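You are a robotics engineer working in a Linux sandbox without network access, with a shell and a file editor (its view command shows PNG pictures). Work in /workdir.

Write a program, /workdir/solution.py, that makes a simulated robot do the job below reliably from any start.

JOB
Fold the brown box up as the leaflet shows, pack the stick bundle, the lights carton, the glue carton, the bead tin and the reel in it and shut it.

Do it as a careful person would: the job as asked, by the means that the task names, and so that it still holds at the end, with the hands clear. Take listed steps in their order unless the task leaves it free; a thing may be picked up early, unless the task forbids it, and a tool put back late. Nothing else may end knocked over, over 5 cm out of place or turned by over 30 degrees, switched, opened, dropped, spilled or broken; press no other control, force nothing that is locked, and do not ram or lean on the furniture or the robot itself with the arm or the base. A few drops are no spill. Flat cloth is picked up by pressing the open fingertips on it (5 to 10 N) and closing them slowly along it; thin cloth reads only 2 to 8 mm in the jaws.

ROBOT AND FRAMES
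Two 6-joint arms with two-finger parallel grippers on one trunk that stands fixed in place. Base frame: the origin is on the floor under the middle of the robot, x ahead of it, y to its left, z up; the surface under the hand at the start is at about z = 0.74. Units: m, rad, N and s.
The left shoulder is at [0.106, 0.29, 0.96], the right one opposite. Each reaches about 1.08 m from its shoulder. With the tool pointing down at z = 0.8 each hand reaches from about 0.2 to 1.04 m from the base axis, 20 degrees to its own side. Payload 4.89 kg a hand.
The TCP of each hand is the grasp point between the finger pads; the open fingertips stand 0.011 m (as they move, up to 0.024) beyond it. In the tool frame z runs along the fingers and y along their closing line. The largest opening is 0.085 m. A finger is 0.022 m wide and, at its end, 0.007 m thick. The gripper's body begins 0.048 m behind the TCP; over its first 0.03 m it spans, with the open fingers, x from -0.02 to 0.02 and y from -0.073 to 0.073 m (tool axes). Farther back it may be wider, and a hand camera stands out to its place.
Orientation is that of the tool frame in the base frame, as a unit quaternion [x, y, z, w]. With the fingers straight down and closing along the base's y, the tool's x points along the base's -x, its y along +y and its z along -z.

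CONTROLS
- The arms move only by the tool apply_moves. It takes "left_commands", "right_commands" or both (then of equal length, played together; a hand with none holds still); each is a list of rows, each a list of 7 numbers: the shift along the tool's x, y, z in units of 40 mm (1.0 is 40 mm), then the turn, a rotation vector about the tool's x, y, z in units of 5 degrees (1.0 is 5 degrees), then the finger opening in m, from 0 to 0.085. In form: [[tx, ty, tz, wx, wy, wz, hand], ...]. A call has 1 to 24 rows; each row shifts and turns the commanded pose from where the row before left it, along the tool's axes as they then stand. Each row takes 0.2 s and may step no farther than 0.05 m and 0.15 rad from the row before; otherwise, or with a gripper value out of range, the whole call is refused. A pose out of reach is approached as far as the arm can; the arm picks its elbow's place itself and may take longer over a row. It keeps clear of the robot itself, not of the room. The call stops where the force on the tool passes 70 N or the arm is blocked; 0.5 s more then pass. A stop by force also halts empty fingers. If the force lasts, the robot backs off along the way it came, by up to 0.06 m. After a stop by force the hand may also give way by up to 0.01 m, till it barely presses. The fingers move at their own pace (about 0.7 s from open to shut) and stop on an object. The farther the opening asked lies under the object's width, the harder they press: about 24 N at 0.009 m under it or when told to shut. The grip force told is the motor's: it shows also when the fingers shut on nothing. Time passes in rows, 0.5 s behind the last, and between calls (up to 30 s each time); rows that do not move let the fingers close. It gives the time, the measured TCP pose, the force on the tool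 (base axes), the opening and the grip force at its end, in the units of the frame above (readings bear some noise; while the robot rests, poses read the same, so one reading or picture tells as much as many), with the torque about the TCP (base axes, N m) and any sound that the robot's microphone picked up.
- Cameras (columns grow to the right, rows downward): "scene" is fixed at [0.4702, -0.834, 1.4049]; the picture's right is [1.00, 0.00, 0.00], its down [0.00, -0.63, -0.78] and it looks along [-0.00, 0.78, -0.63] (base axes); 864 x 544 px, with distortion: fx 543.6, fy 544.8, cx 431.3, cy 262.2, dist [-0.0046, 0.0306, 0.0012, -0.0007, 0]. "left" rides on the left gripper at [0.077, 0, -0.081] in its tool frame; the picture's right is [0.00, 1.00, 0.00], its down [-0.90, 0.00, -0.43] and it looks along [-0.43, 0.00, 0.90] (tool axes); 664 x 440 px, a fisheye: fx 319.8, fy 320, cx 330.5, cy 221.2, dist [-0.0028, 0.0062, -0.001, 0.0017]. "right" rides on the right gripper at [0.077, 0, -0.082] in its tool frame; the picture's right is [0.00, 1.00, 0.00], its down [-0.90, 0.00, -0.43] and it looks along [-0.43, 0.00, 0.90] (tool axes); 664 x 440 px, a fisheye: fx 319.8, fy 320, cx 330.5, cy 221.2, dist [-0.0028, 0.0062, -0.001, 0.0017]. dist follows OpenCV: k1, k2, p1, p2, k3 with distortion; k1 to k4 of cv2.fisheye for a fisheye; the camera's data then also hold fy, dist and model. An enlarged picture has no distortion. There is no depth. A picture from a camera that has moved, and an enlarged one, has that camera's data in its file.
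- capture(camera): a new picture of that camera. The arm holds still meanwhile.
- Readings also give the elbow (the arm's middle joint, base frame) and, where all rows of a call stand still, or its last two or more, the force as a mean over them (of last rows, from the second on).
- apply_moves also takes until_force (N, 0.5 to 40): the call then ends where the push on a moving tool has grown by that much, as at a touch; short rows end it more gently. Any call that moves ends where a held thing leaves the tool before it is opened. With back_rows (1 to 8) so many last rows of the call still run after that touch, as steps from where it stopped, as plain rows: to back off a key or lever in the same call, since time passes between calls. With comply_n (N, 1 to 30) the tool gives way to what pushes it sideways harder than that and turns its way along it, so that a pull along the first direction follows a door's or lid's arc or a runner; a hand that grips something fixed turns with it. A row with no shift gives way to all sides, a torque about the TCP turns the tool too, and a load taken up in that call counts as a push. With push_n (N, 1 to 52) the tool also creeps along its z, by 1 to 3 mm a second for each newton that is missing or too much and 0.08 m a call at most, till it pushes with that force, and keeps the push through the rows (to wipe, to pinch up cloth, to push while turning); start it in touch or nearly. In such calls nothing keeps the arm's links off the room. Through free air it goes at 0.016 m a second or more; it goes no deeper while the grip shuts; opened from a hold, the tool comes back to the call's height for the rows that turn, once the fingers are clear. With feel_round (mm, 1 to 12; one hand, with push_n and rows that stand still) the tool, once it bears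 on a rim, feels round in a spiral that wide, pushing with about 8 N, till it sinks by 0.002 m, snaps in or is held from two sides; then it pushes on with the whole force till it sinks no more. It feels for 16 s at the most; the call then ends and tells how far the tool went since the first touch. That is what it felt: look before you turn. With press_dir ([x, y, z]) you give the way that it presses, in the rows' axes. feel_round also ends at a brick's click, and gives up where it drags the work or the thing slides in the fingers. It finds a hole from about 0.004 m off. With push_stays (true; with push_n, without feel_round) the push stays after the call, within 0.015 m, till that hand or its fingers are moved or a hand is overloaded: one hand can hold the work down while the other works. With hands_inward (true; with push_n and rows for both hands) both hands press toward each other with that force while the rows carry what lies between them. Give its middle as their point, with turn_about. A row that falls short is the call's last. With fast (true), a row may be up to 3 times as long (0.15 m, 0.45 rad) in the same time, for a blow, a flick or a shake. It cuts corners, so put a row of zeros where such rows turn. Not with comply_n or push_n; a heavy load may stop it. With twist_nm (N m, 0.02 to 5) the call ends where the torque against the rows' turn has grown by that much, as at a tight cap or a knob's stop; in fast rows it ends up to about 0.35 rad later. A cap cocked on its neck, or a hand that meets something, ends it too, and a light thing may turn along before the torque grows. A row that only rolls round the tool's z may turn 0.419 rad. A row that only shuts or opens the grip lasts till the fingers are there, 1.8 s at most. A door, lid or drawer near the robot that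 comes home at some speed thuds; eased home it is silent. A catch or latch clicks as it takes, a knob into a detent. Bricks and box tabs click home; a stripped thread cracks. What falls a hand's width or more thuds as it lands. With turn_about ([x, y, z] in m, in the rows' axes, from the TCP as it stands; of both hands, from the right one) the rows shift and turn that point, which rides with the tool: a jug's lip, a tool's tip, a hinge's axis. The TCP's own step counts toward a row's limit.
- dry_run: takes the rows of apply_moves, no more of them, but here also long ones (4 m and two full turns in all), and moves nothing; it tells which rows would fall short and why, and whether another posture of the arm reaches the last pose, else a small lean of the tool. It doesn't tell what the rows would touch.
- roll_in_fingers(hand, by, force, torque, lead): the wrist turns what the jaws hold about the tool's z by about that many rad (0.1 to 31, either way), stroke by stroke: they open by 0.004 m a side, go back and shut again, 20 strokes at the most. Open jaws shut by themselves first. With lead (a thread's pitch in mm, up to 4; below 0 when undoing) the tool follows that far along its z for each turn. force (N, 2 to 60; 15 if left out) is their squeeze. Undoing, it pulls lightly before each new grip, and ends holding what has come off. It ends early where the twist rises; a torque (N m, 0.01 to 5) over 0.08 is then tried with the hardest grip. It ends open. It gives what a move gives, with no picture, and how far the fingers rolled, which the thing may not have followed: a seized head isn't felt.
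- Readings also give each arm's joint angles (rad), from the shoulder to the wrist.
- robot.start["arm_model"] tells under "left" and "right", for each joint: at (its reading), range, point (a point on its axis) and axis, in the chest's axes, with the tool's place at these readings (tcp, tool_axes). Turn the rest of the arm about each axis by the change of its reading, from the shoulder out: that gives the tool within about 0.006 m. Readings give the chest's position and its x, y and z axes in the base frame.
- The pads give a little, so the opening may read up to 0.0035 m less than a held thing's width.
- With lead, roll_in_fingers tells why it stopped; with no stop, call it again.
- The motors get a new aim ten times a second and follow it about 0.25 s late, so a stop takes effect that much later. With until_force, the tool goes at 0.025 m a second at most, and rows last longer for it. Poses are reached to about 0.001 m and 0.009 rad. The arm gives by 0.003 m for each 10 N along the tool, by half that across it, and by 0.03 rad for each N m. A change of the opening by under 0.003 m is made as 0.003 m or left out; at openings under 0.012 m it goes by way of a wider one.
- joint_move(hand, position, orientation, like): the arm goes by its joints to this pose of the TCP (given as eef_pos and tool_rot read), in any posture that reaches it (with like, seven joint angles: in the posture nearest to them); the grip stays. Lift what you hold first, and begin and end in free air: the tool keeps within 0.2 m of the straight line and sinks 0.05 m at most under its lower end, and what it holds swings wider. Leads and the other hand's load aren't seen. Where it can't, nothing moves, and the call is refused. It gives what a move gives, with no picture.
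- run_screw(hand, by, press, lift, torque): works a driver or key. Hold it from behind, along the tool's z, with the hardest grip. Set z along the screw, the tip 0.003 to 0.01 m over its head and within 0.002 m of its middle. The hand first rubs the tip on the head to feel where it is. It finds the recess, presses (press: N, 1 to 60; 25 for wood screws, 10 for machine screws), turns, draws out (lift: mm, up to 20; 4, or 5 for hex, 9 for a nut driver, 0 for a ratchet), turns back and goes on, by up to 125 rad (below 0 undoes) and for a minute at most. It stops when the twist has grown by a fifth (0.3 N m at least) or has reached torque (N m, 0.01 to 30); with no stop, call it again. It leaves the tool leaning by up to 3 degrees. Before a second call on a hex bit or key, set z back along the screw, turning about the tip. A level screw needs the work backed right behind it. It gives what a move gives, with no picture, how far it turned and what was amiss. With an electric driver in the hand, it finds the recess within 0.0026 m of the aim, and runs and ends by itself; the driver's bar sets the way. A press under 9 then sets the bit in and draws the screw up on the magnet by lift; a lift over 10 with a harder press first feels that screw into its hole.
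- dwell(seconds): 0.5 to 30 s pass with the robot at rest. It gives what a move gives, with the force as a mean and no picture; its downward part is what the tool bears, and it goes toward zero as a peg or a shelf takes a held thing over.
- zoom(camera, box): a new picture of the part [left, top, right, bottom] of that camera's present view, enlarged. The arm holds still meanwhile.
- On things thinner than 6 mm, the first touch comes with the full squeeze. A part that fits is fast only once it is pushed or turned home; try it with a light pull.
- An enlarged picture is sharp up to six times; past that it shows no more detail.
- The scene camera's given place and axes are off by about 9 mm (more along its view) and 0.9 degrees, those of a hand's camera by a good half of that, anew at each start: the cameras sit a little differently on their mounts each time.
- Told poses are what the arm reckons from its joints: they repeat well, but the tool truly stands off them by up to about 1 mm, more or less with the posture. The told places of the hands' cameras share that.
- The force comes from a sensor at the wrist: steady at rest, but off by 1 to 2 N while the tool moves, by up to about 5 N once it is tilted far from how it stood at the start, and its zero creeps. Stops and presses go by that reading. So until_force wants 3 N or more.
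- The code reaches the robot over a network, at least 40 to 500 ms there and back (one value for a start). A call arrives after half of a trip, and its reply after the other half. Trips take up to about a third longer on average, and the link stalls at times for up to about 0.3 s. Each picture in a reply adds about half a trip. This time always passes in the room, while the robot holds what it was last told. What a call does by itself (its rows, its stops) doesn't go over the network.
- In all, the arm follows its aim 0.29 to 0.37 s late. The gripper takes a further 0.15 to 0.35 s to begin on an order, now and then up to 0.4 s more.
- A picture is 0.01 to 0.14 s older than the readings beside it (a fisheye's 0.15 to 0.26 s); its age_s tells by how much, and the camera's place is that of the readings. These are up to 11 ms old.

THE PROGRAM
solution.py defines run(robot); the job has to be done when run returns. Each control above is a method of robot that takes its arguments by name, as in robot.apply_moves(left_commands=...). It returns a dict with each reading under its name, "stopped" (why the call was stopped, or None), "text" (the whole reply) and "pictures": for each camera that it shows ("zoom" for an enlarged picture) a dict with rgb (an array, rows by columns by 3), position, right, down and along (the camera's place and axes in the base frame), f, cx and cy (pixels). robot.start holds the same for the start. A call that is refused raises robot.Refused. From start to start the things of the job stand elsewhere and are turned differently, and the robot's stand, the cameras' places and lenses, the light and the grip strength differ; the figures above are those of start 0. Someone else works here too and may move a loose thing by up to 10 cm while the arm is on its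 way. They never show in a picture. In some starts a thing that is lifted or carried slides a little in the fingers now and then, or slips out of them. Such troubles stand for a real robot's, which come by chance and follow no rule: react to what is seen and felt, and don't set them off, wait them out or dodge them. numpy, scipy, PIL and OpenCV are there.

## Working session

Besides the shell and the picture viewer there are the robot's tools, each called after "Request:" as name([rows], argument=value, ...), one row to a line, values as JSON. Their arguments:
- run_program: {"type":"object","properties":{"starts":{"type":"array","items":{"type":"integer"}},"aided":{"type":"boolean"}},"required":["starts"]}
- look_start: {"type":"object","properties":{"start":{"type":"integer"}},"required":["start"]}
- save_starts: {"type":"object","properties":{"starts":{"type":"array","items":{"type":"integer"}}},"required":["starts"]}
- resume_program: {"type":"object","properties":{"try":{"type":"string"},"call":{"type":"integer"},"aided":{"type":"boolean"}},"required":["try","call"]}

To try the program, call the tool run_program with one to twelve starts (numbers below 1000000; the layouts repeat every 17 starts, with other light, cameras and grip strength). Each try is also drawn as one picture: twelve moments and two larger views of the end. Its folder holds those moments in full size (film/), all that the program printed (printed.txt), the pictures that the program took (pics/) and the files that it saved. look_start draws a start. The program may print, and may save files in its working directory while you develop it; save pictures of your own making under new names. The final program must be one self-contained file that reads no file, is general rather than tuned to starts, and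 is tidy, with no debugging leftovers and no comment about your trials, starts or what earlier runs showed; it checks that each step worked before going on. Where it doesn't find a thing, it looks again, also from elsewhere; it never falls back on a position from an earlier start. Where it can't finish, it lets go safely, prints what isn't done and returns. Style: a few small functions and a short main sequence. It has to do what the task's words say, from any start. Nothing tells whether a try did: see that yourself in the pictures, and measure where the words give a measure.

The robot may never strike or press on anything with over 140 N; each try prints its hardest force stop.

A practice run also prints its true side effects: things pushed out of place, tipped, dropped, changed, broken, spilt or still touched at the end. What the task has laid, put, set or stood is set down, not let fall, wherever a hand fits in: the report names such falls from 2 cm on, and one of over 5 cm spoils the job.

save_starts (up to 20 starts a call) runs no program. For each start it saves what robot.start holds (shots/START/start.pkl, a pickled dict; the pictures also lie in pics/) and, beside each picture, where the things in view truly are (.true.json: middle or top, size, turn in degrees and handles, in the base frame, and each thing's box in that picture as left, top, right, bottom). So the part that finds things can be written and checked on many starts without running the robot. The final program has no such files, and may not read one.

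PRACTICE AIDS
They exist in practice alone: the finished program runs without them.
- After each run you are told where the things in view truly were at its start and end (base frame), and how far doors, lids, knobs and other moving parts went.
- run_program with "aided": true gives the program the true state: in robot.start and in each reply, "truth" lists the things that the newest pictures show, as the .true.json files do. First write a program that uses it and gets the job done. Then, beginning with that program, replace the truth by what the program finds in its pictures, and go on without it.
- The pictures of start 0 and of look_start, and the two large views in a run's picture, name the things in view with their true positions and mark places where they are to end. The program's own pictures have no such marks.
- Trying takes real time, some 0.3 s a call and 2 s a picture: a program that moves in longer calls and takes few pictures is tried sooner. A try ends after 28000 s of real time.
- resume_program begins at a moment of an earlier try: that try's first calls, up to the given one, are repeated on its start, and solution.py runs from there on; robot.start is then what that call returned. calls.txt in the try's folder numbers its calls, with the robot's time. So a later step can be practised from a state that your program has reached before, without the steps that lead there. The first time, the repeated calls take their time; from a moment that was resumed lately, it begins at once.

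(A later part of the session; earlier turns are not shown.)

```bash
cd /workdir && cat src/50_pack.py src/60_shut.py src/70_main.py; cat dev/build.sh dev/devlib.py dev/lg.sh dev/last.sh
```

```text
# ---------------------------------------------------------------- packing

THINGS = {  # colour, size (the jaws close along its y), place and turn in the box
    "stick bundle": ("wood", (113, 33, 20), (0, -60, 0)),
    "lights carton": ("blue", (38, 64, 20), (-45, 10, 0)),
    "glue carton": ("yellow", (76, 24, 19), (20, 16.5, 0)),
    "bead tin": ("red", (39, 39, 19), (22, -19.5, 90)),
    "reel": ("wood", (36, 36, 20), (20, 51, 90))}


def footprint(size):
    if size[0] == size[1]:
        return [(size[0] / 2 * cos(a), size[0] / 2 * sin(a)) for a in range(0, 360, 15)]
    return rectangle(-size[0] / 2, size[0] / 2, -size[1] / 2, size[1] / 2)


def hull_mask(view, pixels):
    hull = cv2.convexHull(np.rint(16 * np.asarray(pixels)).astype(np.int32))
    return cv2.fillConvexPoly(np.zeros(view.lit.shape, np.uint8), hull, 255, cv2.LINE_AA, 4) / np.float32(255)


def shape_mask(view, frame, size):
    points = np.r_[border(footprint(size), 12)[0], np.pad(footprint(size), ((0, 0), (0, 1)))]
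    return hull_mask(view, view.project(carry(frame, np.r_[points, points + (0, 0, size[2])])))


def colour_layer(view, colour):
    """1 for the colour, -1 for others, 0 in the dark; on the tray, white (a label or glare) counts a little."""
    redness, yellowness = -view.greenness, view.warmth + view.greenness
    classes = {"green": (redness < -0.05) & (yellowness > 0.1), "blue": yellowness < -0.06,
               "red": redness - 0.6 * yellowness > 0.25, "yellow": yellowness - 1.5 * redness > 0.38,
               "wood": view.warmth > 0.38}
    kind, bright = np.select(list(classes.values()), list(classes), "white"), view.rgb.max(2)
    tray = cv2.morphologyEx(np.uint8((kind == "green") & (bright > 50)), cv2.MORPH_OPEN, np.ones((9, 9)))
    white = (kind == "white") & (hull_mask(view, np.argwhere(tray)[:, ::-1]) > 0) if tray.any() else False
    return np.select([bright < 45, kind == colour, white], [0, 1, 0.4 * (bright > 120)], -1).astype(np.float32)


class Thing:
    """One of the things to be packed, and where the left hand's camera last saw it."""

    def __init__(self, name, box, place):
        self.name, self.box, self.arms, self.place = name, box, box.arms, place
        self.colour, self.size, self.spot = THINGS[name]
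        self.frame = place["tray"] @ pose((0, 0, CARD))

    def picture(self):
        view = snap(self.arms, "left")
        view.thing = colour_layer(view, self.colour)
        if self.colour == "wood":
            leaflet = [(0.577 * z, y, z) for y in (-210, 0, 210) for z in (0, 130, 260)]
            view.thing *= 1 - np.maximum(silhouette(view, folded(self.box.frame, self.box.angles)),
                                         hull_mask(view, view.project(carry(self.place["leaflet"], leaflet))))
        return view

    def refine(self, views, frame):
        """Shifts and turns the thing's outline till it covers most of its colour."""
        layers = [cv2.GaussianBlur(view.thing, None, 1.5) for view in views]

        def moved(x):
            return frame @ pose((*x[:2], 0), rot("z", x[2] * (self.size[0] != self.size[1])))

        def misfit(x):
            return -sum((layer * shape_mask(view, moved(x), self.size)).sum() for view, layer in zip(views, layers))
        options = {"initial_simplex": 4 * np.eye(4, 3, -1), "xatol": 0.1, "fatol": 2}
        return moved(minimize(misfit, np.zeros(3), method="Nelder-Mead", options=options).x)

    def sight(self, views, span):
        """Searches up to `span` from where the thing was; tells how far off it lay, or None if it is not there."""
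        points, weights = straddling(*border(footprint(self.size), 8), 7)
        turns = [0] if self.size[0] == self.size[1] else range(-90, 90, 6)
        frame, score = search(views, "thing", points + (0, 0, 0.7 * self.size[2]), weights, self.frame, span, 4, turns)
        if score < 0.55:
            log("  not seen", self.name, round(score, 2))  # dev
            return None
        before, self.frame = self.frame, self.refine(views, frame)
        note_thing(self, self.frame, score)  # dev
        return apart(before, self.frame, 0.5)

    def find(self):
        """Looks over the tray first, then all round; each time from two places, because of glare."""
        tray, box = self.place["tray"][:2, 3], self.box.frame[:2, 3]
        for centre in (tray, (tray + box) / 2, tray - (120, 0), tray + (0, 150), tray + (120, 0), box - (150, 0), box):
            self.frame, views = on_table(*centre, 0) @ pose((0, 0, CARD)), []
            for y in (-60, 60):
                self.arms.travel(left=within_reach("left", self.frame, (-25, y, 240)))
                views.append(self.picture())
            if self.sight(views, 220) is not None:
                return
        raise Failed(f"the {self.name} was not to be seen")

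    def is_at(self, frame):
        view = self.picture()
        seen = self.refine([view], frame)
        inside = view.thing[(shape_mask(view, seen, self.size) > 0.5) & (view.thing != 0)]
        note_thing(self, seen, (inside == 1).mean())  # dev
        return apart(frame, seen, 0.5) < 8 and (inside == 1).sum() > 0.25 * len(inside)

    def grasp(self, frame, turns):
        """The TCP pose round the thing, lying at a frame, that the arm reaches best."""
        def ease(matrix):
            camera = carry(matrix, [(-15, 0, -98), (65, 0, -98)])
            return (min(reach_margin("left", matrix), clearance(self.place, np.eye(4), camera - (0, 0, TABLE_Z), 40), 40)
                    - 0.1 * abs(posture("left", matrix)[2] - posture("left", self.arms.aim["left"][0])[2]))
        return max((tips(frame, (0, 0, 5), leaned(yaw=turn), self.size[1])[0] for turn in turns), key=ease)

    def pick(self, attempt):
        """Takes the thing, looking again on the way down; returns how far it sits off the middle of the fingers."""
        arms, width = self.arms, self.size[1]
        turns = [turn + 50 * attempt * (self.size[0] == self.size[1]) for turn in (0, 180)]
        self.find()
        for _ in range(4):
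            hover = self.grasp(self.frame, turns) @ pose((0, 0, -70)), min(width + 30, 85)
            arms.glide(left=arms.over("left", hover, 0))
            if (self.sight([self.picture()], 130) or 0) < 20:
                break
        grip = self.grasp(self.frame, turns)
        arms.glide(left=[(grip @ pose((0, 0, -45)), width + 18)])
        if arms.go(touch=5, left=(grip, width + 18)) or not self.is_at(self.frame):
            raise Failed(f"the {self.name} was no longer where it had been seen")
        arms.go(left=[(grip, width - 9)] * 3)
        show(arms, self.frame, "grip", ["left"])  # dev
        if abs(arms.opening("left") - width + 1) > 4:
            raise Failed(f"the {self.name} is not between the fingers")
        arms.carrying = True
        arms.go(step=20, left=[(grip @ pose((0, 0, -70)), width - 9)] * 3)
        held = tips(np.eye(4), (0, 0, 5), DOWN, width)[0]
        frame = arms.tcp("left") @ np.linalg.inv(held)
        seen = self.refine([self.picture()], frame)
        note_thing(self, seen, 0)  # dev
        return (np.linalg.inv(seen) @ frame)[0, 3]

    def put(self, offset):
        """Carries the thing over its place in the box, looks at the box once more and sets the thing down."""
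        arms, width = self.arms, self.size[1]
        for _ in range(3):
            self.frame = self.box.frame @ pose((*self.spot[:2], CARD), rot("z", self.spot[2]))
            goal = self.grasp(self.frame, (0, 180)) @ pose((-offset, 0, 0))
            arms.glide(left=arms.over("left", (goal @ pose((0, 0, -70)), width - 9), 0))
            if (self.box.measure(snap(arms, "left")) or 0) < 5:
                break
        touched = arms.go(touch=4, left=(goal @ pose((0, 0, 6)), width - 9))
        show(arms, self.frame, "set", ["left"])  # dev
        if not touched or arms.tcp("left")[2, 3] - goal[2, 3] > 16:
            raise Failed(f"the {self.name} did not come to rest on the bottom of the box")
        arms.carrying = False
        arms.go(left=[(arms.aim["left"][0], width + 7)] * 3)
        arms.go(step=15, left=(goal @ pose((0, 0, -90)), width + 7))


def pack(box, place, name):
    thing = Thing(name, box, place)
    for attempt in range(5):
        try:
            return thing.put(thing.pick(attempt))
        except Failed as why:
            log("FAILED", why); show(box.arms, box.frame, "", ["left"])  # dev
            box.arms.carrying = False
            box.arms.go(left=[(box.arms.aim["left"][0], thing.size[1] + 15)] * 3)
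            box.arms.rise("left")
    raise Failed(f"the {name} is not packed")


# ---------------------------------------------------------------- shutting

def shut(box):
    """The right hand lowers the lid with one finger and backs the box with the other; the left tucks the flap in."""
    def finger(y, z, lean, opening, out=6.5, depth=0.0):
        return tips(box.frame, (0, y, z), leaned(lean), opening, (0, opening / 2 + out, -depth))

    def raised(angle, radius, *how):
        return finger(-WALL_Y - radius * cos(angle) - 1.5 * sin(angle), 1.5 + radius * sin(angle) - 1.5 * cos(angle), *how)

    def lowered(angle, radius=75.5, lean=30):
        return finger(-WALL_Y + radius * sin(angle) - 1.5 * cos(angle), 52.6 + radius * cos(angle) + 1.5 * sin(angle),
                      lean, 85, 6.5 if angle + lean < 90 else 0)

    def front(y, z, lean=8, edge=-11):
        return tips(box.frame, (0, y, z), leaned(-lean, 0, -90), 40, (edge, 0, 0))
    arms = box.arms
    box.look("left", 60)
    arms.travel(left=front(88.2, 75, 40, -4))
    arms.go(step=5, left=front(88.2, 47, 40, -4))
    show(arms, box.frame, "brace", ["left"])  # dev
    if box.look("right", -150) > 10:
        raise Failed("the box was moved")
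    arms.travel(right=raised(15, 260, 35, 0, 12, 10))
    arms.go(step=15, right=[raised(a, 214, 35, 0, 12, 20) for a in range(20, 71, 10)]
            + [raised(80, 195, 40, 30), raised(90, 185, 40, 60)])
    trace(arms, box.frame, "upright", HANDS)  # dev
    box.angles.update(back=55, lid=50)
    arms.go(step=8, right=[lowered(*at) for at in ((8, 115, 40), (16, 95, 38), (25, 80, 35), (35, 75, 32), (45,), (56,), (64,))])
    trace(arms, box.frame, "64", HANDS)  # dev
    arms.go(step=10, left=[front(103, 62, 40, -4), front(125, 70, 25), front(125, 75)])
    arms.go(step=5, right=lowered(69))
    trace(arms, box.frame, "69", HANDS)  # dev
    arms.go(step=6, left=[front(y, z) for y, z in ((102, 75), (90, 66), (80, 62), (71, 61))])
    trace(arms, box.frame, "tucked", HANDS)  # dev
    arms.go(step=3, right=[lowered(76), lowered(80)], left=[front(72, 61), front(76, 61, 12)])
    trace(arms, box.frame, "80", HANDS)  # dev
    arms.go(step=10, left=[front(90, 64, 12), front(90, 100), front(50, 100), front(50, 75)])
    arms.go(step=4, left=front(50, 52))
    trace(arms, box.frame, "pressed", HANDS)  # dev
    arms.go(step=10, right=[shifted(arms.aim["right"], box.frame[:3, :3] @ by) for by in ((0, -15, 30), (0, -60, 90))])
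    arms.wait(10)
    arms.go(step=10, left=front(50, 100))
    box.park(*HANDS)
    arms.wait(5)
    box.angles.update(back=90, lid=90, flap=90)
    box.look("right", -240, {"lid": 90})
    trace(arms, box.frame, "end", HANDS, "right")  # dev
    if box.angles["lid"] < 84:
        box.angles.update(flap=56)
        box.look("right", -100, {"back": 55, "lid": 50})
        raise Failed("the lid did not stay shut")


# ---------------------------------------------------------------- the job

def persist(box, what, task, *args):
    """Tries a step a few times; after a failure the hands draw back and the box is looked at anew."""
    for _ in range(4):
        try:
            log("==", what, box.arms.reading["time_s"], "call", CALLS[0])  # dev
            return task(box, *args)
        except Failed as failure:
            why = failure
            log("FAILED", why)  # dev
            box.park(*HANDS)
            box.look("right")
    raise Failed(f"{what} ({why})")


def get_ready(box, place):
    box.park(*HANDS)
    box.look("right")
    make_room(box, place, ("side", 1))
    box.park("right")
    box.calibrate()


def fold_pack_and_shut(arms):
    place = survey(arms)
    pickle.dump(place, open("place.pkl", "wb"))  # dev
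    box = Box(arms, place["box"])
    persist(box, "measuring the box", get_ready, place)
    for step in list(STEPS)[:-1]:
        persist(box, f"folding {step}", fold, place, step)
    persist(box, "making room", make_room, place, "finish")
    box.park("right")
    for name in THINGS:
        log("==", name, arms.reading["time_s"], "call", CALLS[0])  # dev
        pack(box, place, name)
    persist(box, "shutting the lid", shut)


def run(robot):
    robot = Counting(robot)  # dev
    arms = Arms(robot)
    try:
        fold_pack_and_shut(arms)
    except (Failed, robot.Refused) as why:
        print("The job is not done:", why)
        log("END", why)  # dev
    report(arms)  # dev
#!/bin/bash
# usage: build.sh [STAGES] [main] [run look#]   (dev build: drops '# final' lines; a main overrides run)
cd /workdir; (cat src/[0-8]*.py | grep -v '# final$'; cat dev/devlib.py; echo "STAGES='$1'"
[ -n "$3" ] && python3 dev/state.py $3 $4
[ -n "$2" ] && cat $2) > solution.py; python3 -m py_compile solution.py

import pickle
np.set_printoptions(suppress=True,precision=1,linewidth=200)
LOG=open('log.txt','w')
def log(*a): print(*a,file=LOG,flush=True)
def truth(r): return {t['name']:t for t in r.get('truth') or []}
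PIV={'brown box left side':(81.3,0),'brown box right side':(-81.3,0),'brown box front wall':(0,86.7),'brown box back wall':(0,-86.7)}
NAMES={'left side':('side',1),'right side':('side',-1),'left front ear':('ear',1,1),'left back ear':('ear',1,-1),'right front ear':('ear',-1,1),'right back ear':('ear',-1,-1),
 'front wall':'front','wall top':'rim','inner wall':'inner','back wall':'back','lid':'lid','lid flap':'flap','left lid wing':('wing',1),'right lid wing':('wing',-1)}
nm=lambda st: st if isinstance(st,str) else st[0][0]+''.join('+' if k>0 else '-' for k in st[1:])
LAST={'n':0,'all':[]}
def true_frame(T):
    b=T['brown box']; P=[(0,0)]; Q=[b['centre'][:2]]; c=cos(b['tilt'])
    for k,p in PIV.items():
        if k in T: P.append(p); Q.append(T[k]['pivot'][:2])
    P=np.array(P,float); P[:,1]=(P[:,1]+86.7)*c-86.7; Q=np.array(Q)*1000; y=(b['yaw']%360)-180
    def res(x): return np.r_[(P@rot('z',x[2])[:2,:2].T+x[:2]-Q).ravel(),x[2]-y]
    return on_table(*least_squares(res,[*Q[0],y]).x)
def note_truth(r,hand):
    LAST['T']=truth(r); LAST['n']+=1; LAST['hand']=hand; LAST['all'].append(LAST['T'])
    pickle.dump(LAST['all'],open('truths.pkl','wb'))
def note_look(box,F,A,n):
    T=LAST['T']; s=f"  look#{LAST['n']}{LAST['hand'][0]} n={n} {F[0,3]:.0f},{F[1,3]:.0f},{heading(F):.1f}"
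    pickle.dump((box.frame,box.angles,F,A,box.arms.mounts),open(f"look{LAST['n']}.pkl",'wb'))
    if 'brown box' in T:
        E=np.linalg.inv(true_frame(T))@F; s+=f" err {E[0,3]:.1f},{E[1,3]:.1f},{heading(E):.1f}"
        tr={NAMES[k[10:]]:v['now'] for k,v in T.items() if 'now' in v and k[10:] in NAMES}; tr['base']=T['brown box']['tilt']
        if 'back' in tr: tr['back']-=tr['base']
        s+=' '+' '.join(f"{nm(k)}:{A[k]:.0f}/{v:.0f}" for k,v in tr.items() if abs(A[k]-v)>3 or abs(A[k]-box.angles[k])>6)
    else: s+=' '+' '.join(f"{nm(k)}:{v:.0f}" for k,v in A.items() if abs(v-box.angles[k])>6)
    log(s)
def show(A,B,tag,hands=HANDS,quiet=False):
    r=A.reading; s=f"  {tag}"
    for h in hands:
        m=np.linalg.inv(B)@A.tcp(h); w=A.opening(h)
        s+=f" | {h[0]} tip={np.round((m[:3,3]+m[:3,2]*tip_length(w)),1)} F={np.round(B[:3,:3].T@A.force(h),1)} w={w:.1f}"
    snd=[l[:100] for l in r['text'].split('\n') if l.startswith('heard')]
    if snd or not quiet: log(s,snd or '')

TRACE=[False]
def trace(A,B,tag,hands=('left',),cam='left'):
    if not TRACE[0]: return
    T=truth(A.robot.capture(camera=cam)); D={NAMES[k[10:]]:v['now'] for k,v in T.items() if 'now' in v and k[10:] in NAMES}
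    show(A,B,' '.join(f"{nm(k)}:{D[k]:.0f}" for k in (D if TRACE[0] is True else TRACE[0]) if k in D)+' | '+tag,hands)
def restore(robot,state):
    arms=Arms(robot); F,A,M,place=state; box=Box(arms,np.array(F)); box.angles=A; arms.mounts[:]=M
    if A['back']>10: arms.travel_height=970
    for h in HANDS:
        if arms.opening(h)<2: arms.aim[h]=(arms.aim[h][0],0.0)
    return arms,box,{k:np.array(v) for k,v in place.items()}

def note_thing(th,F,score):
    t=LAST['T'].get(th.name); s=f"  see#{LAST['n']} {th.name} {score:.2f} {F[0,3]:.0f},{F[1,3]:.0f},{heading(F):.0f}"
    if t:
        e=carry(np.linalg.inv(F@pose((0,0,th.size[2]/2))),np.array(t['centre'])*1000); s+=f" err {-e[0]:.1f},{-e[1]:.1f},{-e[2]:.1f} yaw {(heading(F)-t['yaw']+45)%90-45:.0f} tilt {t.get('tilt')}"
    log(s)

CALLS=[0]
class Counting:
    def __init__(s,r): s.r=r; s.start=r.start; s.Refused=r.Refused
    def __getattr__(s,n):
        def f(*a,**k): CALLS[0]+=1; return getattr(s.r,n)(*a,**k)
        return f
def report(arms):
    log('t',arms.reading['time_s'])
#!/bin/bash
# usage: lg.sh run  -- condensed logs
for d in /workdir/runs/$1*; do echo "## $(basename $d)"; python3 - $d/log.txt <<'PY'
import sys,re
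L=open(sys.argv[1]).read().split('\n'); worst=[0,0,0]; step=''
for l in L:
    if l.startswith('=='): step=l[3:]; continue
    m=re.search(r'look#\d+. n=(\d+) .* err (\S+),(\S+),(\S+)',l)
    bad=any(k in l for k in ('FAILED','END','REACH','room','not seen')) or l.startswith('t ') or ('STOP' in l and 'as much as' not in l and not ('front' in step and 'left the tool' in l))
    if m and 'measuring' not in step:
        e=[abs(float(x)) for x in m.groups()[1:]]; worst=[max(a,b) for a,b in zip(worst,e)]
        bad|= e[0]>3 or e[1]>3 or e[2]>1.2 or int(m.group(1))<60 or any(abs(int(a)-int(b))>7 for a,b in re.findall(r':(-?\d+)/(-?\d+)',l))
    m=re.search(r'see#.* err (\S+),(\S+),(\S+)',l)
    if m: bad|= max(abs(float(x)) for x in m.groups())>4
    if bad: print(f'[{step}]' if step else '',l.strip()[:170]); step_shown=True
print('worst',worst)
PY
done
#!/bin/bash
# usage: last.sh [npics] [cols] [width]
d=$(ls -d /workdir/runs/* | tail -1); cat $d/log.txt
[ -n "$1" ] && python3 /workdir/dev/mont.py /workdir/dev/m.png ${2:-3} ${3:-500} $(ls $d/pics/*.png | grep -v /000_ | tail -$1)
true
```

```bash
cd /workdir && ls runs | tail -12; dev/lg.sh 043 | cut -c1-230 | head -120
```

```text
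039_start10
039_start2
041_start10
042_start10
043_start0
043_start1
043_start11
043_start3
043_start4
043_start5
043_start6
043_start7
## 043_start0
[folding ('ear', -1, -1) 297.2 call 117] room ('ear', -1, -1) 2 -> [ 493. -141.] -23 17
[folding back 639.6 call 238] room back 20 -> [ 484. -136.] -22 20
[folding ('wing', -1) 809.4 call 294] room ('wing', -1) -32 -> [ 534. -125.] -22 17
[folding ('wing', -1) 809.4 call 294] look#38r n=181 536,-140,-24.4 err -0.2,-0.6,0.2 base:24/34
[folding ('wing', -1) 809.4 call 294] REACH ["right hand out of reach, approached as far as the arm can: row 2 (row 2: the arm would meet the robot's body; short by 0.002 m and 0.07 rad)"]
[folding ('wing', -1) 809.4 call 294] FAILED a pose was out of the arm's reach
[folding ('wing', -1) 944.7 call 349] REACH ["right hand out of reach, approached as far as the arm can: row 2 (row 2: the arm would meet the robot's body; short by 0.002 m and 0.052 rad)"]
[folding ('wing', -1) 944.7 call 349] FAILED a pose was out of the arm's reach
[stick bundle 1177.3 call 433] not seen stick bundle 0.53
[stick bundle 1177.3 call 433] not seen stick bundle 0.53
[stick bundle 1177.3 call 433] not seen stick bundle 0.49
[stick bundle 1177.3 call 433] not seen stick bundle 0.43
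[stick bundle 1177.3 call 433] look#61l n=136 542,-136,-21.8 err -0.1,4.4,0.2 back:31/36
[lights carton 1259.1 call 480] look#67l n=99 543,-137,-21.8 err 0.9,3.6,0.2 inner:90/86
[glue carton 1303.8 call 503] not seen glue carton 0.51
[glue carton 1303.8 call 503] look#75l n=107 542,-137,-21.8 err 0.1,3.4,0.2 inner:90/86
[reel 1403.9 call 555] not seen reel 0.52
[shutting the lid 1459.5 call 584] t 1542.6
worst [1.6, 4.4, 0.5]
## 043_start1
[folding ('ear', -1, -1) 299.6 call 116] room ('ear', -1, -1) -71 -> [479. -64.] -15 19
[folding back 677.9 call 250] room back 56 -> [484. -82.] -14 56
[folding ('wing', -1) 846.8 call 306] REACH ["right hand out of reach, approached as far as the arm can: row 2 (row 2: the arm would meet the robot's body; short by 0.002 m and 0.087 rad)"]
[folding ('wing', -1) 846.8 call 306] FAILED a pose was out of the arm's reach
[folding ('wing', -1) 846.8 call 306] look#37r n=57 464,-81,1.4 err -21.8,-2.0,13.4 inner:90/86 base:25/0
[folding ('wing', -1) 894.2 call 325] FAILED the box was moved
[folding ('wing', -1) 894.2 call 325] look#39r n=53 463,-79,3.0 err -23.7,-0.4,15.1 inner:90/86 base:28/0
[folding ('wing', -1) 929.8 call 339] FAILED the box was moved
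[folding ('wing', -1) 965.5 call 353] REACH ["right hand out of reach, approached as far as the arm can: row 2 (row 2: the arm would meet the robot's body; short by 0.003 m and 0.087 rad)"]
[folding ('wing', -1) 965.5 call 353] FAILED a pose was out of the arm's reach
[folding ('wing', -1) 965.5 call 353] END folding ('wing', -1) (a pose was out of the arm's reach)
[folding ('wing', -1) 965.5 call 353] t 1012.3
worst [23.7, 2.0, 15.1]
## 043_start11
[measuring the box 11.4 call 10] room ('side', 1) -37 -> [ 765. -179.] 30 19
[measuring the box 11.4 call 10] REACH ['left hand out of reach, approached as far as the arm can: row 17 (row 17: joint 3 at its end (1 is at the shoulder); short by 0.005 m and 0.07 rad)']
[measuring the box 11.4 call 10] FAILED a pose was out of the arm's reach
[measuring the box 93.3 call 48] REACH ['left hand out of reach, approached as far as the arm can: row 17 (row 17: joint 3 at its end (1 is at the shoulder); short by 0.004 m and 0.07 rad)']
[measuring the box 93.3 call 48] FAILED a pose was out of the arm's reach
[measuring the box 139.8 call 73] REACH ['left hand out of reach, approached as far as the arm can: row 18 (row 18: joint 3 at its end (1 is at the shoulder); short by 0.008 m and 0.14 rad)']
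[measuring the box 139.8 call 73] FAILED a pose was out of the arm's reach
[measuring the box 186.6 call 98] REACH ['left hand out of reach, approached as far as the arm can: row 17 (row 17: joint 3 at its end (1 is at the shoulder); short by 0.004 m and 0.07 rad)']
[measuring the box 186.6 call 98] FAILED a pose was out of the arm's reach
[measuring the box 186.6 call 98] END measuring the box (a pose was out of the arm's reach)
[measuring the box 186.6 call 98] t 233.1
worst [0, 0, 0]
## 043_start3
[folding ('side', -1) 167.1 call 74] room ('side', -1) -29 -> [ 427. -104.] 30 15
[folding back 671.4 call 252] room back 8 -> [ 395. -134.] 31 45
[folding ('wing', 1) 780.1 call 289] room ('wing', 1) 5 -> [ 392. -137.] 30 22
[stick bundle 1088.3 call 397] FAILED the stick bundle was no longer where it had been seen
[stick bundle 1088.3 call 397] FAILED the stick bundle was no longer where it had been seen
[stick bundle 1088.3 call 397] not seen stick bundle 0.53
[stick bundle 1088.3 call 397] FAILED the stick bundle was no longer where it had been seen
[stick bundle 1088.3 call 397] FAILED the stick bundle was no longer where it had been seen
[stick bundle 1088.3 call 397] FAILED the stick bundle was no longer where it had been seen
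[stick bundle 1088.3 call 397] END the stick bundle is not packed
[stick bundle 1088.3 call 397] t 1228.3
worst [1.0, 1.6, 0.3]
## 043_start4
[folding back 636.8 call 226] room back 69 -> [ 442. -140.] 31 69
[stick bundle 1011.4 call 349] look#45l n=164 441,-143,31.1 err -1.6,3.2,-0.2
[lights carton 1059.5 call 372] look#51l n=59 443,-143,31.2 err -0.1,1.6,-0.1 inner:90/87
[reel 1208.0 call 442] look#69l n=48 443,-145,30.6 err -0.8,0.6,-0.7 inner:90/87
[shutting the lid 1255.8 call 465] t 1342.4
worst [1.7, 3.2, 0.7]
## 043_start5
[folding ('side', -1) 144.8 call 71] room ('side', -1) -45 -> [ 461. -279.] 8 17
[folding back 608.8 call 247] room back 61 -> [ 466. -289.] 9 61
[folding ('wing', 1) 680.0 call 271] room ('wing', 1) -9 -> [ 444. -274.] 8 15
[lights carton 1025.5 call 415] look#55l n=59 449,-277,10.1 err -1.9,0.8,-0.2 inner:90/86
[shutting the lid 1183.8 call 508] t 1260.8
worst [3.0, 2.4, 1.2]
## 043_start6
[measuring the box 11.0 call 10] REACH ['left hand out of reach, approached as far as the arm can: row 18 (row 18: the arm would meet the other arm; short by 0.006 m and 0.14 rad)']
[measuring the box 11.0 call 10] FAILED a pose was out of the arm's reach
[measuring the box 57.7 call 35] REACH ['left hand out of reach, approached as far as the arm can: row 18 (row 18: the arm would meet the other arm; short by 0.006 m and 0.122 rad)']
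[measuring the box 57.7 call 35] FAILED a pose was out of the arm's reach
[measuring the box 103.1 call 60] REACH ['left hand out of reach, approached as far as the arm can: row 18 (row 18: the arm would meet the other arm; short by 0.006 m and 0.122 rad)']
[measuring the box 103.1 call 60] FAILED a pose was out of the arm's reach
[measuring the box 148.4 call 85] REACH ['left hand out of reach, approached as far as the arm can: row 18 (row 18: the arm would meet the other arm; short by 0.006 m and 0.122 rad)']
[measuring the box 148.4 call 85] FAILED a pose was out of the arm's reach
[measuring the box 148.4 call 85] END measuring the box (a pose was out of the arm's reach)
[measuring the box 148.4 call 85] t 193.9
worst [0, 0, 0]
## 043_start7
[measuring the box 11.0 call 10] room ('side', 1) -11 -> [ 391. -188.] -2 16
[folding ('side', 1) 111.7 call 61] room ('side', 1) 1 -> [ 388. -169.] -3 14
[folding ('ear', -1, -1) 321.0 call 142] room ('ear', -1, -1) -50 -> [ 455. -240.] 12 15
[folding front 578.9 call 241] FAILED the inner wall did not close on the ears
[folding front 578.9 call 241] STOP stopped in row 5 (right hand): the force on the tool passed its limit at 78 N (the readings are from after the stop); the commanded pose is now the me
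[folding front 578.9 call 241] END a move was stopped: stopped in row 5 (right hand): the force on the tool passed its limit at 78 N (the readings are from after the stop); the commanded pose is now th
[folding front 578.9 call 241] t 646.9
worst [0.7, 1.8, 0.3]
```

```bash
cd /workdir; ls dev
```

```text
build.sh
cam.py
devlib.py
e1.py
fold_run031.py
l.sh
last.sh
layouts.pkl
layouts2.pkl
lg.sh
lib0.py
m.png
m2.png
main.py
main_run031.py
mont.py
packopt.py
probe.py
stat1.py
state.py
t1.py
t10.py
t11.py
t12.py
t13.py
t14.py
t2.py
t3.py
t4.py
t5.py
t6.py
t7.py
t8.py
t9.py
vlib.py
x1.py
x2.py
x3.py
x4.py
x5.py
x6.py
```

```bash
cd /workdir && sed -n '/== folding front/,$p' runs/043_start7/log.txt | cut -c1-260; echo ----; sed -n '/== stick bundle/,$p' runs/043_start3/log.txt | cut -c1-200; echo ----; sed -n '/== folding (.wing., -1)/,$p' runs/043_start1/log.txt | cut -c1-200 | head -20; sed -n 300,326p runs/043_start1/calls.txt | cut -c1-200
```

```text
== folding front 578.9 call 241
  held | r tip=[ -0.3 -19.9   7.7] F=[-7.1  3.8 40.9] w=0.0 
  look#31l n=194 458,-241,11.0 err -0.4,1.0,-0.0 e--:85/88
  down | l tip=[-125.4    0.5   -0.2] F=[-1.5 -0.6  3.9] w=30.0 
  edge | l tip=[-118.     0.8   -0.3] F=[-9.6 -0.3  4.7] w=30.0 
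  edge | l tip=[-117.7    0.8   -0.3] F=[-12.2   0.6   4.8] w=30.0 
  edge | l tip=[-117.6    1.1   -0.3] F=[-14.   -1.5   5.3] w=30.0 
  lifted | l tip=[-112.3   -1.5   13.1] F=[-0.3  2.7  2.5] w=29.7 
  look#32l n=187 460,-243,10.9 err -0.1,-0.2,-0.0 e--:85/88 front:52/51
  pinch | l tip=[-34.2  80.6  32.8] F=[-0.7 -2.7 15.5] w=16.5 
FAILED the inner wall did not close on the ears
STOP stopped in row 5 (right hand): the force on the tool passed its limit at 78 N (the readings are from after the stop); the commanded pose is now the me
END a move was stopped: stopped in row 5 (right hand): the force on the tool passed its limit at 78 N (the readings are from after the stop); the commanded pose is now the measured one
t 646.9
----
== stick bundle 1088.3 call 397
  see#45 stick bundle 0.61 343,317,64 err 0.9,-0.2,-1.0 yaw -1 tilt 0
  see#46 stick bundle 0.68 359,291,67 err -0.4,0.1,-1.0 yaw -1 tilt 0
  see#47 stick bundle 0.76 359,291,67 err 0.3,0.1,-1.0 yaw -1 tilt 0
STOP stopped in row 2 (left hand): the force on the tool changed by as much as was asked; the commanded pose now lies on the row's line, as far along as th
FAILED the stick bundle was no longer where it had been seen
   | l tip=[187.  385.4  23.9] F=[-0.2 -0.1 -0.1] w=51.2 
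  see#49 stick bundle 0.57 360,291,67 err 0.5,-0.5,-1.0 yaw -1 tilt 0
  see#50 stick bundle 0.71 359,291,67 err 0.3,-0.2,-1.0 yaw -1 tilt 0
STOP stopped in row 2 (left hand): the force on the tool changed by as much as was asked; the commanded pose now lies on the row's line, as far along as th
FAILED the stick bundle was no longer where it had been seen
   | l tip=[187.6 385.2  23.6] F=[-0.1  0.5  0.5] w=51.2 
  not seen stick bundle 0.53
  see#54 stick bundle 0.70 360,292,68 err 1.0,-0.5,-1.0 yaw -0 tilt 0
  see#55 stick bundle 0.69 359,291,67 err 0.1,-0.0,-1.0 yaw -1 tilt 0
STOP stopped in row 2 (left hand): the force on the tool changed by as much as was asked; the commanded pose now lies on the row's line, as far along as th
FAILED the stick bundle was no longer where it had been seen
   | l tip=[187.1 385.2  23.6] F=[ 0.3  0.5 -0.4] w=51.2 
  see#57 stick bundle 0.58 360,291,67 err 0.7,-0.7,-1.0 yaw -1 tilt 0
  see#58 stick bundle 0.73 359,291,67 err -0.0,-0.1,-1.0 yaw -1 tilt 0
STOP stopped in row 2 (left hand): the force on the tool changed by as much as was asked; the commanded pose now lies on the row's line, as far along as th
FAILED the stick bundle was no longer where it had been seen
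   | l tip=[186.9 385.1  23.7] F=[-0.3  0.5 -1. ] w=51.2 
  see#60 stick bundle 0.59 360,291,67 err 0.6,-0.6,-1.0 yaw -1 tilt 0
  see#61 stick bundle 0.73 359,291,67 err 0.1,0.2,-1.0 yaw -1 tilt 0
STOP stopped in row 2 (left hand): the force on the tool changed by as much as was asked; the commanded pose now lies on the row's line, as far along as th
FAILED the stick bundle was no longer where it had been seen
   | l tip=[187.  385.4  23.7] F=[-0.6  0.1 -1.2] w=51.2 
END the stick bundle is not packed
t 1228.3
----
== folding ('wing', -1) 846.8 call 306
  held | l tip=[  35.1 -194.8    6.6] F=[-7.6  4.5 32.4] w=0.0 
  look#36r n=173 484,-85,-14.1 err -0.2,0.4,-0.0 base:33/28
  down | r tip=[-62.    1.1  -0. ] F=[-1.2 -0.5  0.9] w=30.0 
  edge | r tip=[-55.8   0.5  -0.3] F=[-10.2  -1.5   5.3] w=30.0 
  edge | r tip=[-55.7   0.6  -0.3] F=[-12.9  -1.5   6.9] w=30.0 
REACH ["right hand out of reach, approached as far as the arm can: row 2 (row 2: the arm would meet the robot's body; short by 0.002 m and 0.087 rad)"]
FAILED a pose was out of the arm's reach
  look#37r n=57 464,-81,1.4 err -21.8,-2.0,13.4 inner:90/86 base:25/0
== folding ('wing', -1) 894.2 call 325
  held | l tip=[  35.1 -195.     6.7] F=[-5.3  6.2 31.9] w=0.0 
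  look#38r n=140 487,-85,-12.6 err 1.2,0.4,-0.3 
FAILED the box was moved
  look#39r n=53 463,-79,3.0 err -23.7,-0.4,15.1 inner:90/86 base:28/0
== folding ('wing', -1) 929.8 call 339
  held | l tip=[  35.2 -195.1    6.8] F=[-5.2  6.1 31.5] w=0.0 
  look#40r n=141 486,-85,-12.2 err 0.1,0.6,-0.2 
FAILED the box was moved
  look#41r n=271 486,-85,-12.1 err -0.4,0.3,-0.1 inner:90/86
== folding ('wing', -1) 965.5 call 353
300 833.5 s apply_moves
301 837.8 s apply_moves
302 841.2 s apply_moves
303 842.5 s dwell
304 842.9 s capture
305 844.6 s apply_moves
306 846.8 s apply_moves
307 848.1 s apply_moves
308 851.5 s apply_moves
309 856.1 s apply_moves
310 860.4 s apply_moves
311 862.2 s apply_moves
312 865.4 s apply_moves
313 866.7 s dwell
314 867.1 s capture
315 871.5 s apply_moves
316 873.1 s apply_moves
317 874.7 s apply_moves
318 876.0 s apply_moves
319 877.4 s apply_moves
320 880.6 s apply_moves
321 883.8 s apply_moves
322 889.4 s apply_moves
323 892.8 s apply_moves
324 894.2 s dwell
325 894.5 s capture
326 896.3 s apply_moves
```

```bash
cd /workdir && for s in 0 1 3 4 5 7; do echo "## $s"; sed -n '/== folding front/,/== folding back/p' runs/043_start$s/log.txt | cut -c1-230 | head -14; done; ls runs/043_start7 runs/043_start7/film | head -60
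```

```text
## 0
== folding front 524.4 call 190
  held | r tip=[ -0.2 -20.    7.5] F=[-3.3 -1.1 35.5] w=0.0 
  look#27l n=160 481,-137,-22.2 err 0.2,1.1,-0.1 
  down | l tip=[-125.8    1.2   -0.2] F=[-0.6  0.7  2. ] w=30.8 
  edge | l tip=[-118.     1.1    0.1] F=[-4.6  0.3  2. ] w=30.4 
  edge | l tip=[-117.8    1.3    0.2] F=[-11.1  -0.9   2.8] w=30.4 
  edge | l tip=[-117.7    1.1    0.1] F=[-12.8   0.6   2. ] w=30.4 
  lifted | l tip=[-113.9   -1.4   12.6] F=[-2.8  0.9 -0.5] w=30.1 
  look#28l n=173 481,-138,-22.2 err 0.5,-0.1,-0.0 front:53/52
  pinch | l tip=[-33.6  83.1  27.6] F=[-1.8 -1.3  5.8] w=9.5 
  z42 | r tip=[44.9 81.9 53.9] F=[-4.7 -5.2 30.5] w=0.0 ['heard: click, click']
  home | r tip=[45.3 82.9 52.5] F=[-4.2 -4.  39.2] w=0.0 
  look#29l n=213 484,-136,-21.8 err 0.7,2.3,0.1 rim:90/95 front:91/90 inner:90/86
== folding back 639.6 call 238
## 1
== folding front 561.1 call 202
  held | r tip=[  0.  -19.5   7.4] F=[-7.2  1.6 34.3] w=0.0 
  look#28l n=195 481,-82,-14.8 err -0.3,0.4,-0.1 
  down | l tip=[-125.8    0.8   -0.3] F=[-0.5 -0.1  2.5] w=29.5 
  edge | l tip=[-118.4    0.8    0.1] F=[-6.4 -0.7  3.1] w=29.5 
  edge | l tip=[-118.2    0.9    0.1] F=[-9.7 -1.   3.3] w=29.5 
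  edge | l tip=[-118.3    1.    -0.2] F=[-14.1  -0.7   3.1] w=29.5 
  lifted | l tip=[-113.4   -1.1   12.8] F=[-3.5  1.5  0. ] w=29.5 
  look#29l n=198 481,-84,-14.7 err -0.2,-0.0,-0.2 front:52/52
  pinch | l tip=[-33.7  83.5  27.1] F=[1.8 2.2 5. ] w=9.2 
  z38 | r tip=[45.  81.8 53.9] F=[-9.3 -5.8 39.4] w=0.0 ['heard: click, click']
  home | r tip=[45.4 82.2 52.5] F=[-6.5 -3.1 38.8] w=0.0 
  look#30l n=231 484,-82,-14.3 err 0.5,1.9,0.0 rim:90/93 front:90/90 inner:90/86
== folding back 677.9 call 250
## 3
== folding front 554.7 call 204
  held | r tip=[ -0.2 -20.6   7.7] F=[-7.6  2.8 39.5] w=0.0 
  look#28l n=193 430,-101,30.5 err 0.5,0.4,-0.2 
  down | l tip=[-125.8    0.6    0.1] F=[-1.6 -1.5  1.1] w=29.4 
  edge | l tip=[-118.1    0.7   -0.2] F=[-8.1 -0.8  1.1] w=29.4 
  edge | l tip=[-117.8    0.6   -0.1] F=[-13.4  -0.5   4.9] w=30.1 
  lifted | l tip=[-112.9   -1.7   13. ] F=[-2.6 -0.7 -1.6] w=30.1 
  look#29l n=187 433,-102,30.5 err 0.5,-0.7,-0.1 front:52/52
  pinch | l tip=[-35.   83.7  25.9] F=[-1.8 -2.   0.2] w=9.6 
  z42 | r tip=[45.9 80.8 54.3] F=[-4.2 -1.6 30.2] w=0.0 ['heard: click, click']
  home | r tip=[46.6 80.4 52.3] F=[-6.8 -3.1 47.1] w=0.0 
  look#30l n=249 433,-100,30.5 err 0.8,0.6,-0.1 rim:90/93 front:90/90 inner:90/86
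== folding back 671.4 call 252
## 4
== folding front 516.0 call 178
  held | r tip=[ -0.4 -19.9   6.9] F=[-7.8  3.6 38.1] w=0.0 
  look#26l n=144 438,-139,30.8 err -1.1,0.4,0.0 
  down | l tip=[-125.8    0.5    0. ] F=[0.  0.  0.7] w=30.4 
  edge | l tip=[-118.2    0.6    0. ] F=[-7.3 -0.3  2. ] w=30.4 
  edge | l tip=[-117.8    0.5    0. ] F=[-10.4   0.9   2.9] w=30.8 
  edge | l tip=[-117.4    0.8    0. ] F=[-13.9   0.1   3.8] w=30.8 
  lifted | l tip=[-112.8   -1.7   13.4] F=[-2.   1.1 -0.9] w=30.4 
  look#27l n=173 440,-141,30.9 err -1.1,-0.6,-0.3 e-+:85/88 front:53/52
  pinch | l tip=[-34.8  83.4  28.3] F=[-0.6  2.1  8.9] w=9.4 
  z40 | r tip=[45.7 80.  53.4] F=[-7.4 -1.6 34.8] w=0.0 ['heard: click, click']
  home | r tip=[46.3 79.6 51.6] F=[-8.  -1.5 40.6] w=0.0 
  look#28l n=198 442,-140,30.7 err -0.9,1.1,-0.3 front:91/90 inner:90/86
== folding back 636.8 call 226
## 5
== folding front 504.1 call 201
  held | r tip=[  0.3 -20.3   7.9] F=[-5.3  5.8 44.1] w=0.0 
  look#28l n=189 464,-289,8.3 err -1.7,-0.5,-0.0 e--:85/88
  down | l tip=[-125.7    0.9   -0.2] F=[ 0.2 -0.3  2.7] w=30.4 
  edge | l tip=[-118.8    1.3    0. ] F=[-9.2 -0.3  4. ] w=30.4 
  edge | l tip=[-118.5    1.5    0. ] F=[-11.6  -0.1   4.5] w=30.4 
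  lifted | l tip=[-112.8   -1.5   12.8] F=[-1.8  0.8 -0.5] w=30.4 
  look#29l n=195 465,-290,8.3 err -1.3,-1.0,-0.0 e--:85/88 front:52/52
  pinch | l tip=[-34.3  83.7  27.3] F=[0.5 1.1 3.4] w=9.2 
  z40 | r tip=[45.7 80.7 54.6] F=[-7.9 -0.6 40. ] w=0.0 ['heard: click, click']
  home | r tip=[46.2 80.3 52.6] F=[-6.9 -1.9 41.9] w=0.0 
  look#30l n=270 466,-289,8.5 err -1.1,1.0,-0.0 rim:90/93 front:91/90 inner:90/86 e--:85/88
== folding back 608.8 call 247
## 7
== folding front 578.9 call 241
  held | r tip=[ -0.3 -19.9   7.7] F=[-7.1  3.8 40.9] w=0.0 
  look#31l n=194 458,-241,11.0 err -0.4,1.0,-0.0 e--:85/88
  down | l tip=[-125.4    0.5   -0.2] F=[-1.5 -0.6  3.9] w=30.0 
  edge | l tip=[-118.     0.8   -0.3] F=[-9.6 -0.3  4.7] w=30.0 
  edge | l tip=[-117.7    0.8   -0.3] F=[-12.2   0.6   4.8] w=30.0 
  edge | l tip=[-117.6    1.1   -0.3] F=[-14.   -1.5   5.3] w=30.0 
  lifted | l tip=[-112.3   -1.5   13.1] F=[-0.3  2.7  2.5] w=29.7 
  look#32l n=187 460,-243,10.9 err -0.1,-0.2,-0.0 e--:85/88 front:52/51
  pinch | l tip=[-34.2  80.6  32.8] F=[-0.7 -2.7 15.5] w=16.5 
FAILED the inner wall did not close on the ears
STOP stopped in row 5 (right hand): the force on the tool passed its limit at 78 N (the readings are from after the stop); the commanded pose is now the me
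END a move was stopped: stopped in row 5 (right hand): the force on the tool passed its limit at 78 N (the readings are from after the stop); the commanded pose is now the measured one
t 646.9
runs/043_start7:
calls.txt
film
film.png
log.txt
look14.pkl
look15.pkl
look16.pkl
look17.pkl
look18.pkl
look19.pkl
look20.pkl
look21.pkl
look22.pkl
look23.pkl
look24.pkl
look25.pkl
look26.pkl
look27.pkl
look28.pkl
look29.pkl
look30.pkl
look31.pkl
look32.pkl
look5.pkl
look6.pkl
pics
place.pkl
printed.txt
solution.py
truths.pkl

runs/043_start7/film:
00_0s.png
01_27s.png
02_51s.png
03_85s.png
04_117s.png
05_150s.png
06_197s.png
07_260s.png
08_325s.png
09_427s.png
10_532s.png
11_647s.png
```

```bash
cd /workdir && cat dev/x4.py dev/x6.py dev/state.py; sed -n '241,$p' runs/043_start7/calls.txt; ls runs/043_start7/pics | tail -5; grep -n "look#2[5-9]\|look#3" runs/043_start7/log.txt
```

```text
def run(robot):
    arms,box,place=restore(robot,STATE); TRACE[0]=('front','rim','inner',('ear',-1,1),('side',-1))
    T=truth(robot.capture(camera='left')); box.frame=true_frame(T)@pose((0,float(STAGES),0))
    try: roll_front(box); lock_front(box)
    except Failed as why: log(why)
    arms.go(left=[(arms.aim["left"][0], 30.0)] * 4); arms.rise('left'); trace(arms,box.frame,'end')
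TRACE[0]=('back','lid','flap',('wing',1),('wing',-1),'front')
import sys,pickle,glob,os,numpy as np
d=glob.glob(f'/workdir/runs/{sys.argv[1]}*')[0]
_,_,F,A,M=pickle.load(open(f'{d}/look{sys.argv[2]}.pkl','rb'))
if isinstance(M,dict): M=np.array([M['left'],M['right']])
P=pickle.load(open(d+'/place.pkl','rb')) if os.path.exists(d+'/place.pkl') else {}
print('STATE=',(F.tolist(),{k:float(v) for k,v in A.items()},M.tolist(),{k:v.tolist() for k,v in P.items()}))
241 578.9 s apply_moves
242 580.7 s apply_moves
243 582.6 s apply_moves
244 586.8 s apply_moves
245 589.8 s apply_moves
246 591.3 s apply_moves
247 594.9 s apply_moves
248 596.0 s dwell
249 596.1 s capture
250 600.9 s apply_moves
251 602.2 s apply_moves
252 603.6 s apply_moves
253 604.5 s apply_moves
254 605.4 s apply_moves
255 606.9 s apply_moves
256 608.6 s apply_moves
257 614.2 s apply_moves
258 619.8 s dwell
259 622.9 s apply_moves
260 627.0 s apply_moves
261 628.1 s dwell
262 628.2 s capture
263 631.3 s apply_moves
264 636.8 s apply_moves
265 640.1 s apply_moves
266 643.9 s apply_moves
267 645.4 s apply_moves
268 646.9 s apply_moves
280_left.png
293_left.json
293_left.png
307_left.json
307_left.png
39:  look#25r n=203 456,-240,10.9 err -0.3,0.8,-0.1 
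41:  look#26r n=211 457,-240,10.8 err 0.3,1.3,-0.1 e--:85/88
44:  look#27r n=205 457,-240,10.8 err 0.3,0.9,-0.0 e--:85/88
46:  look#28r n=212 457,-241,10.8 err -0.2,1.1,-0.3 e--:85/88 e+-:88/87
49:  look#29l n=186 457,-241,10.9 err -0.5,0.8,0.1 e--:85/88
51:  look#30l n=196 458,-241,10.9 err -0.7,0.9,0.1 e--:85/88 e++:87/87
54:  look#31l n=194 458,-241,11.0 err -0.4,1.0,-0.0 e--:85/88
60:  look#32l n=187 460,-243,10.9 err -0.1,-0.2,-0.0 e--:85/88 front:52/51
```

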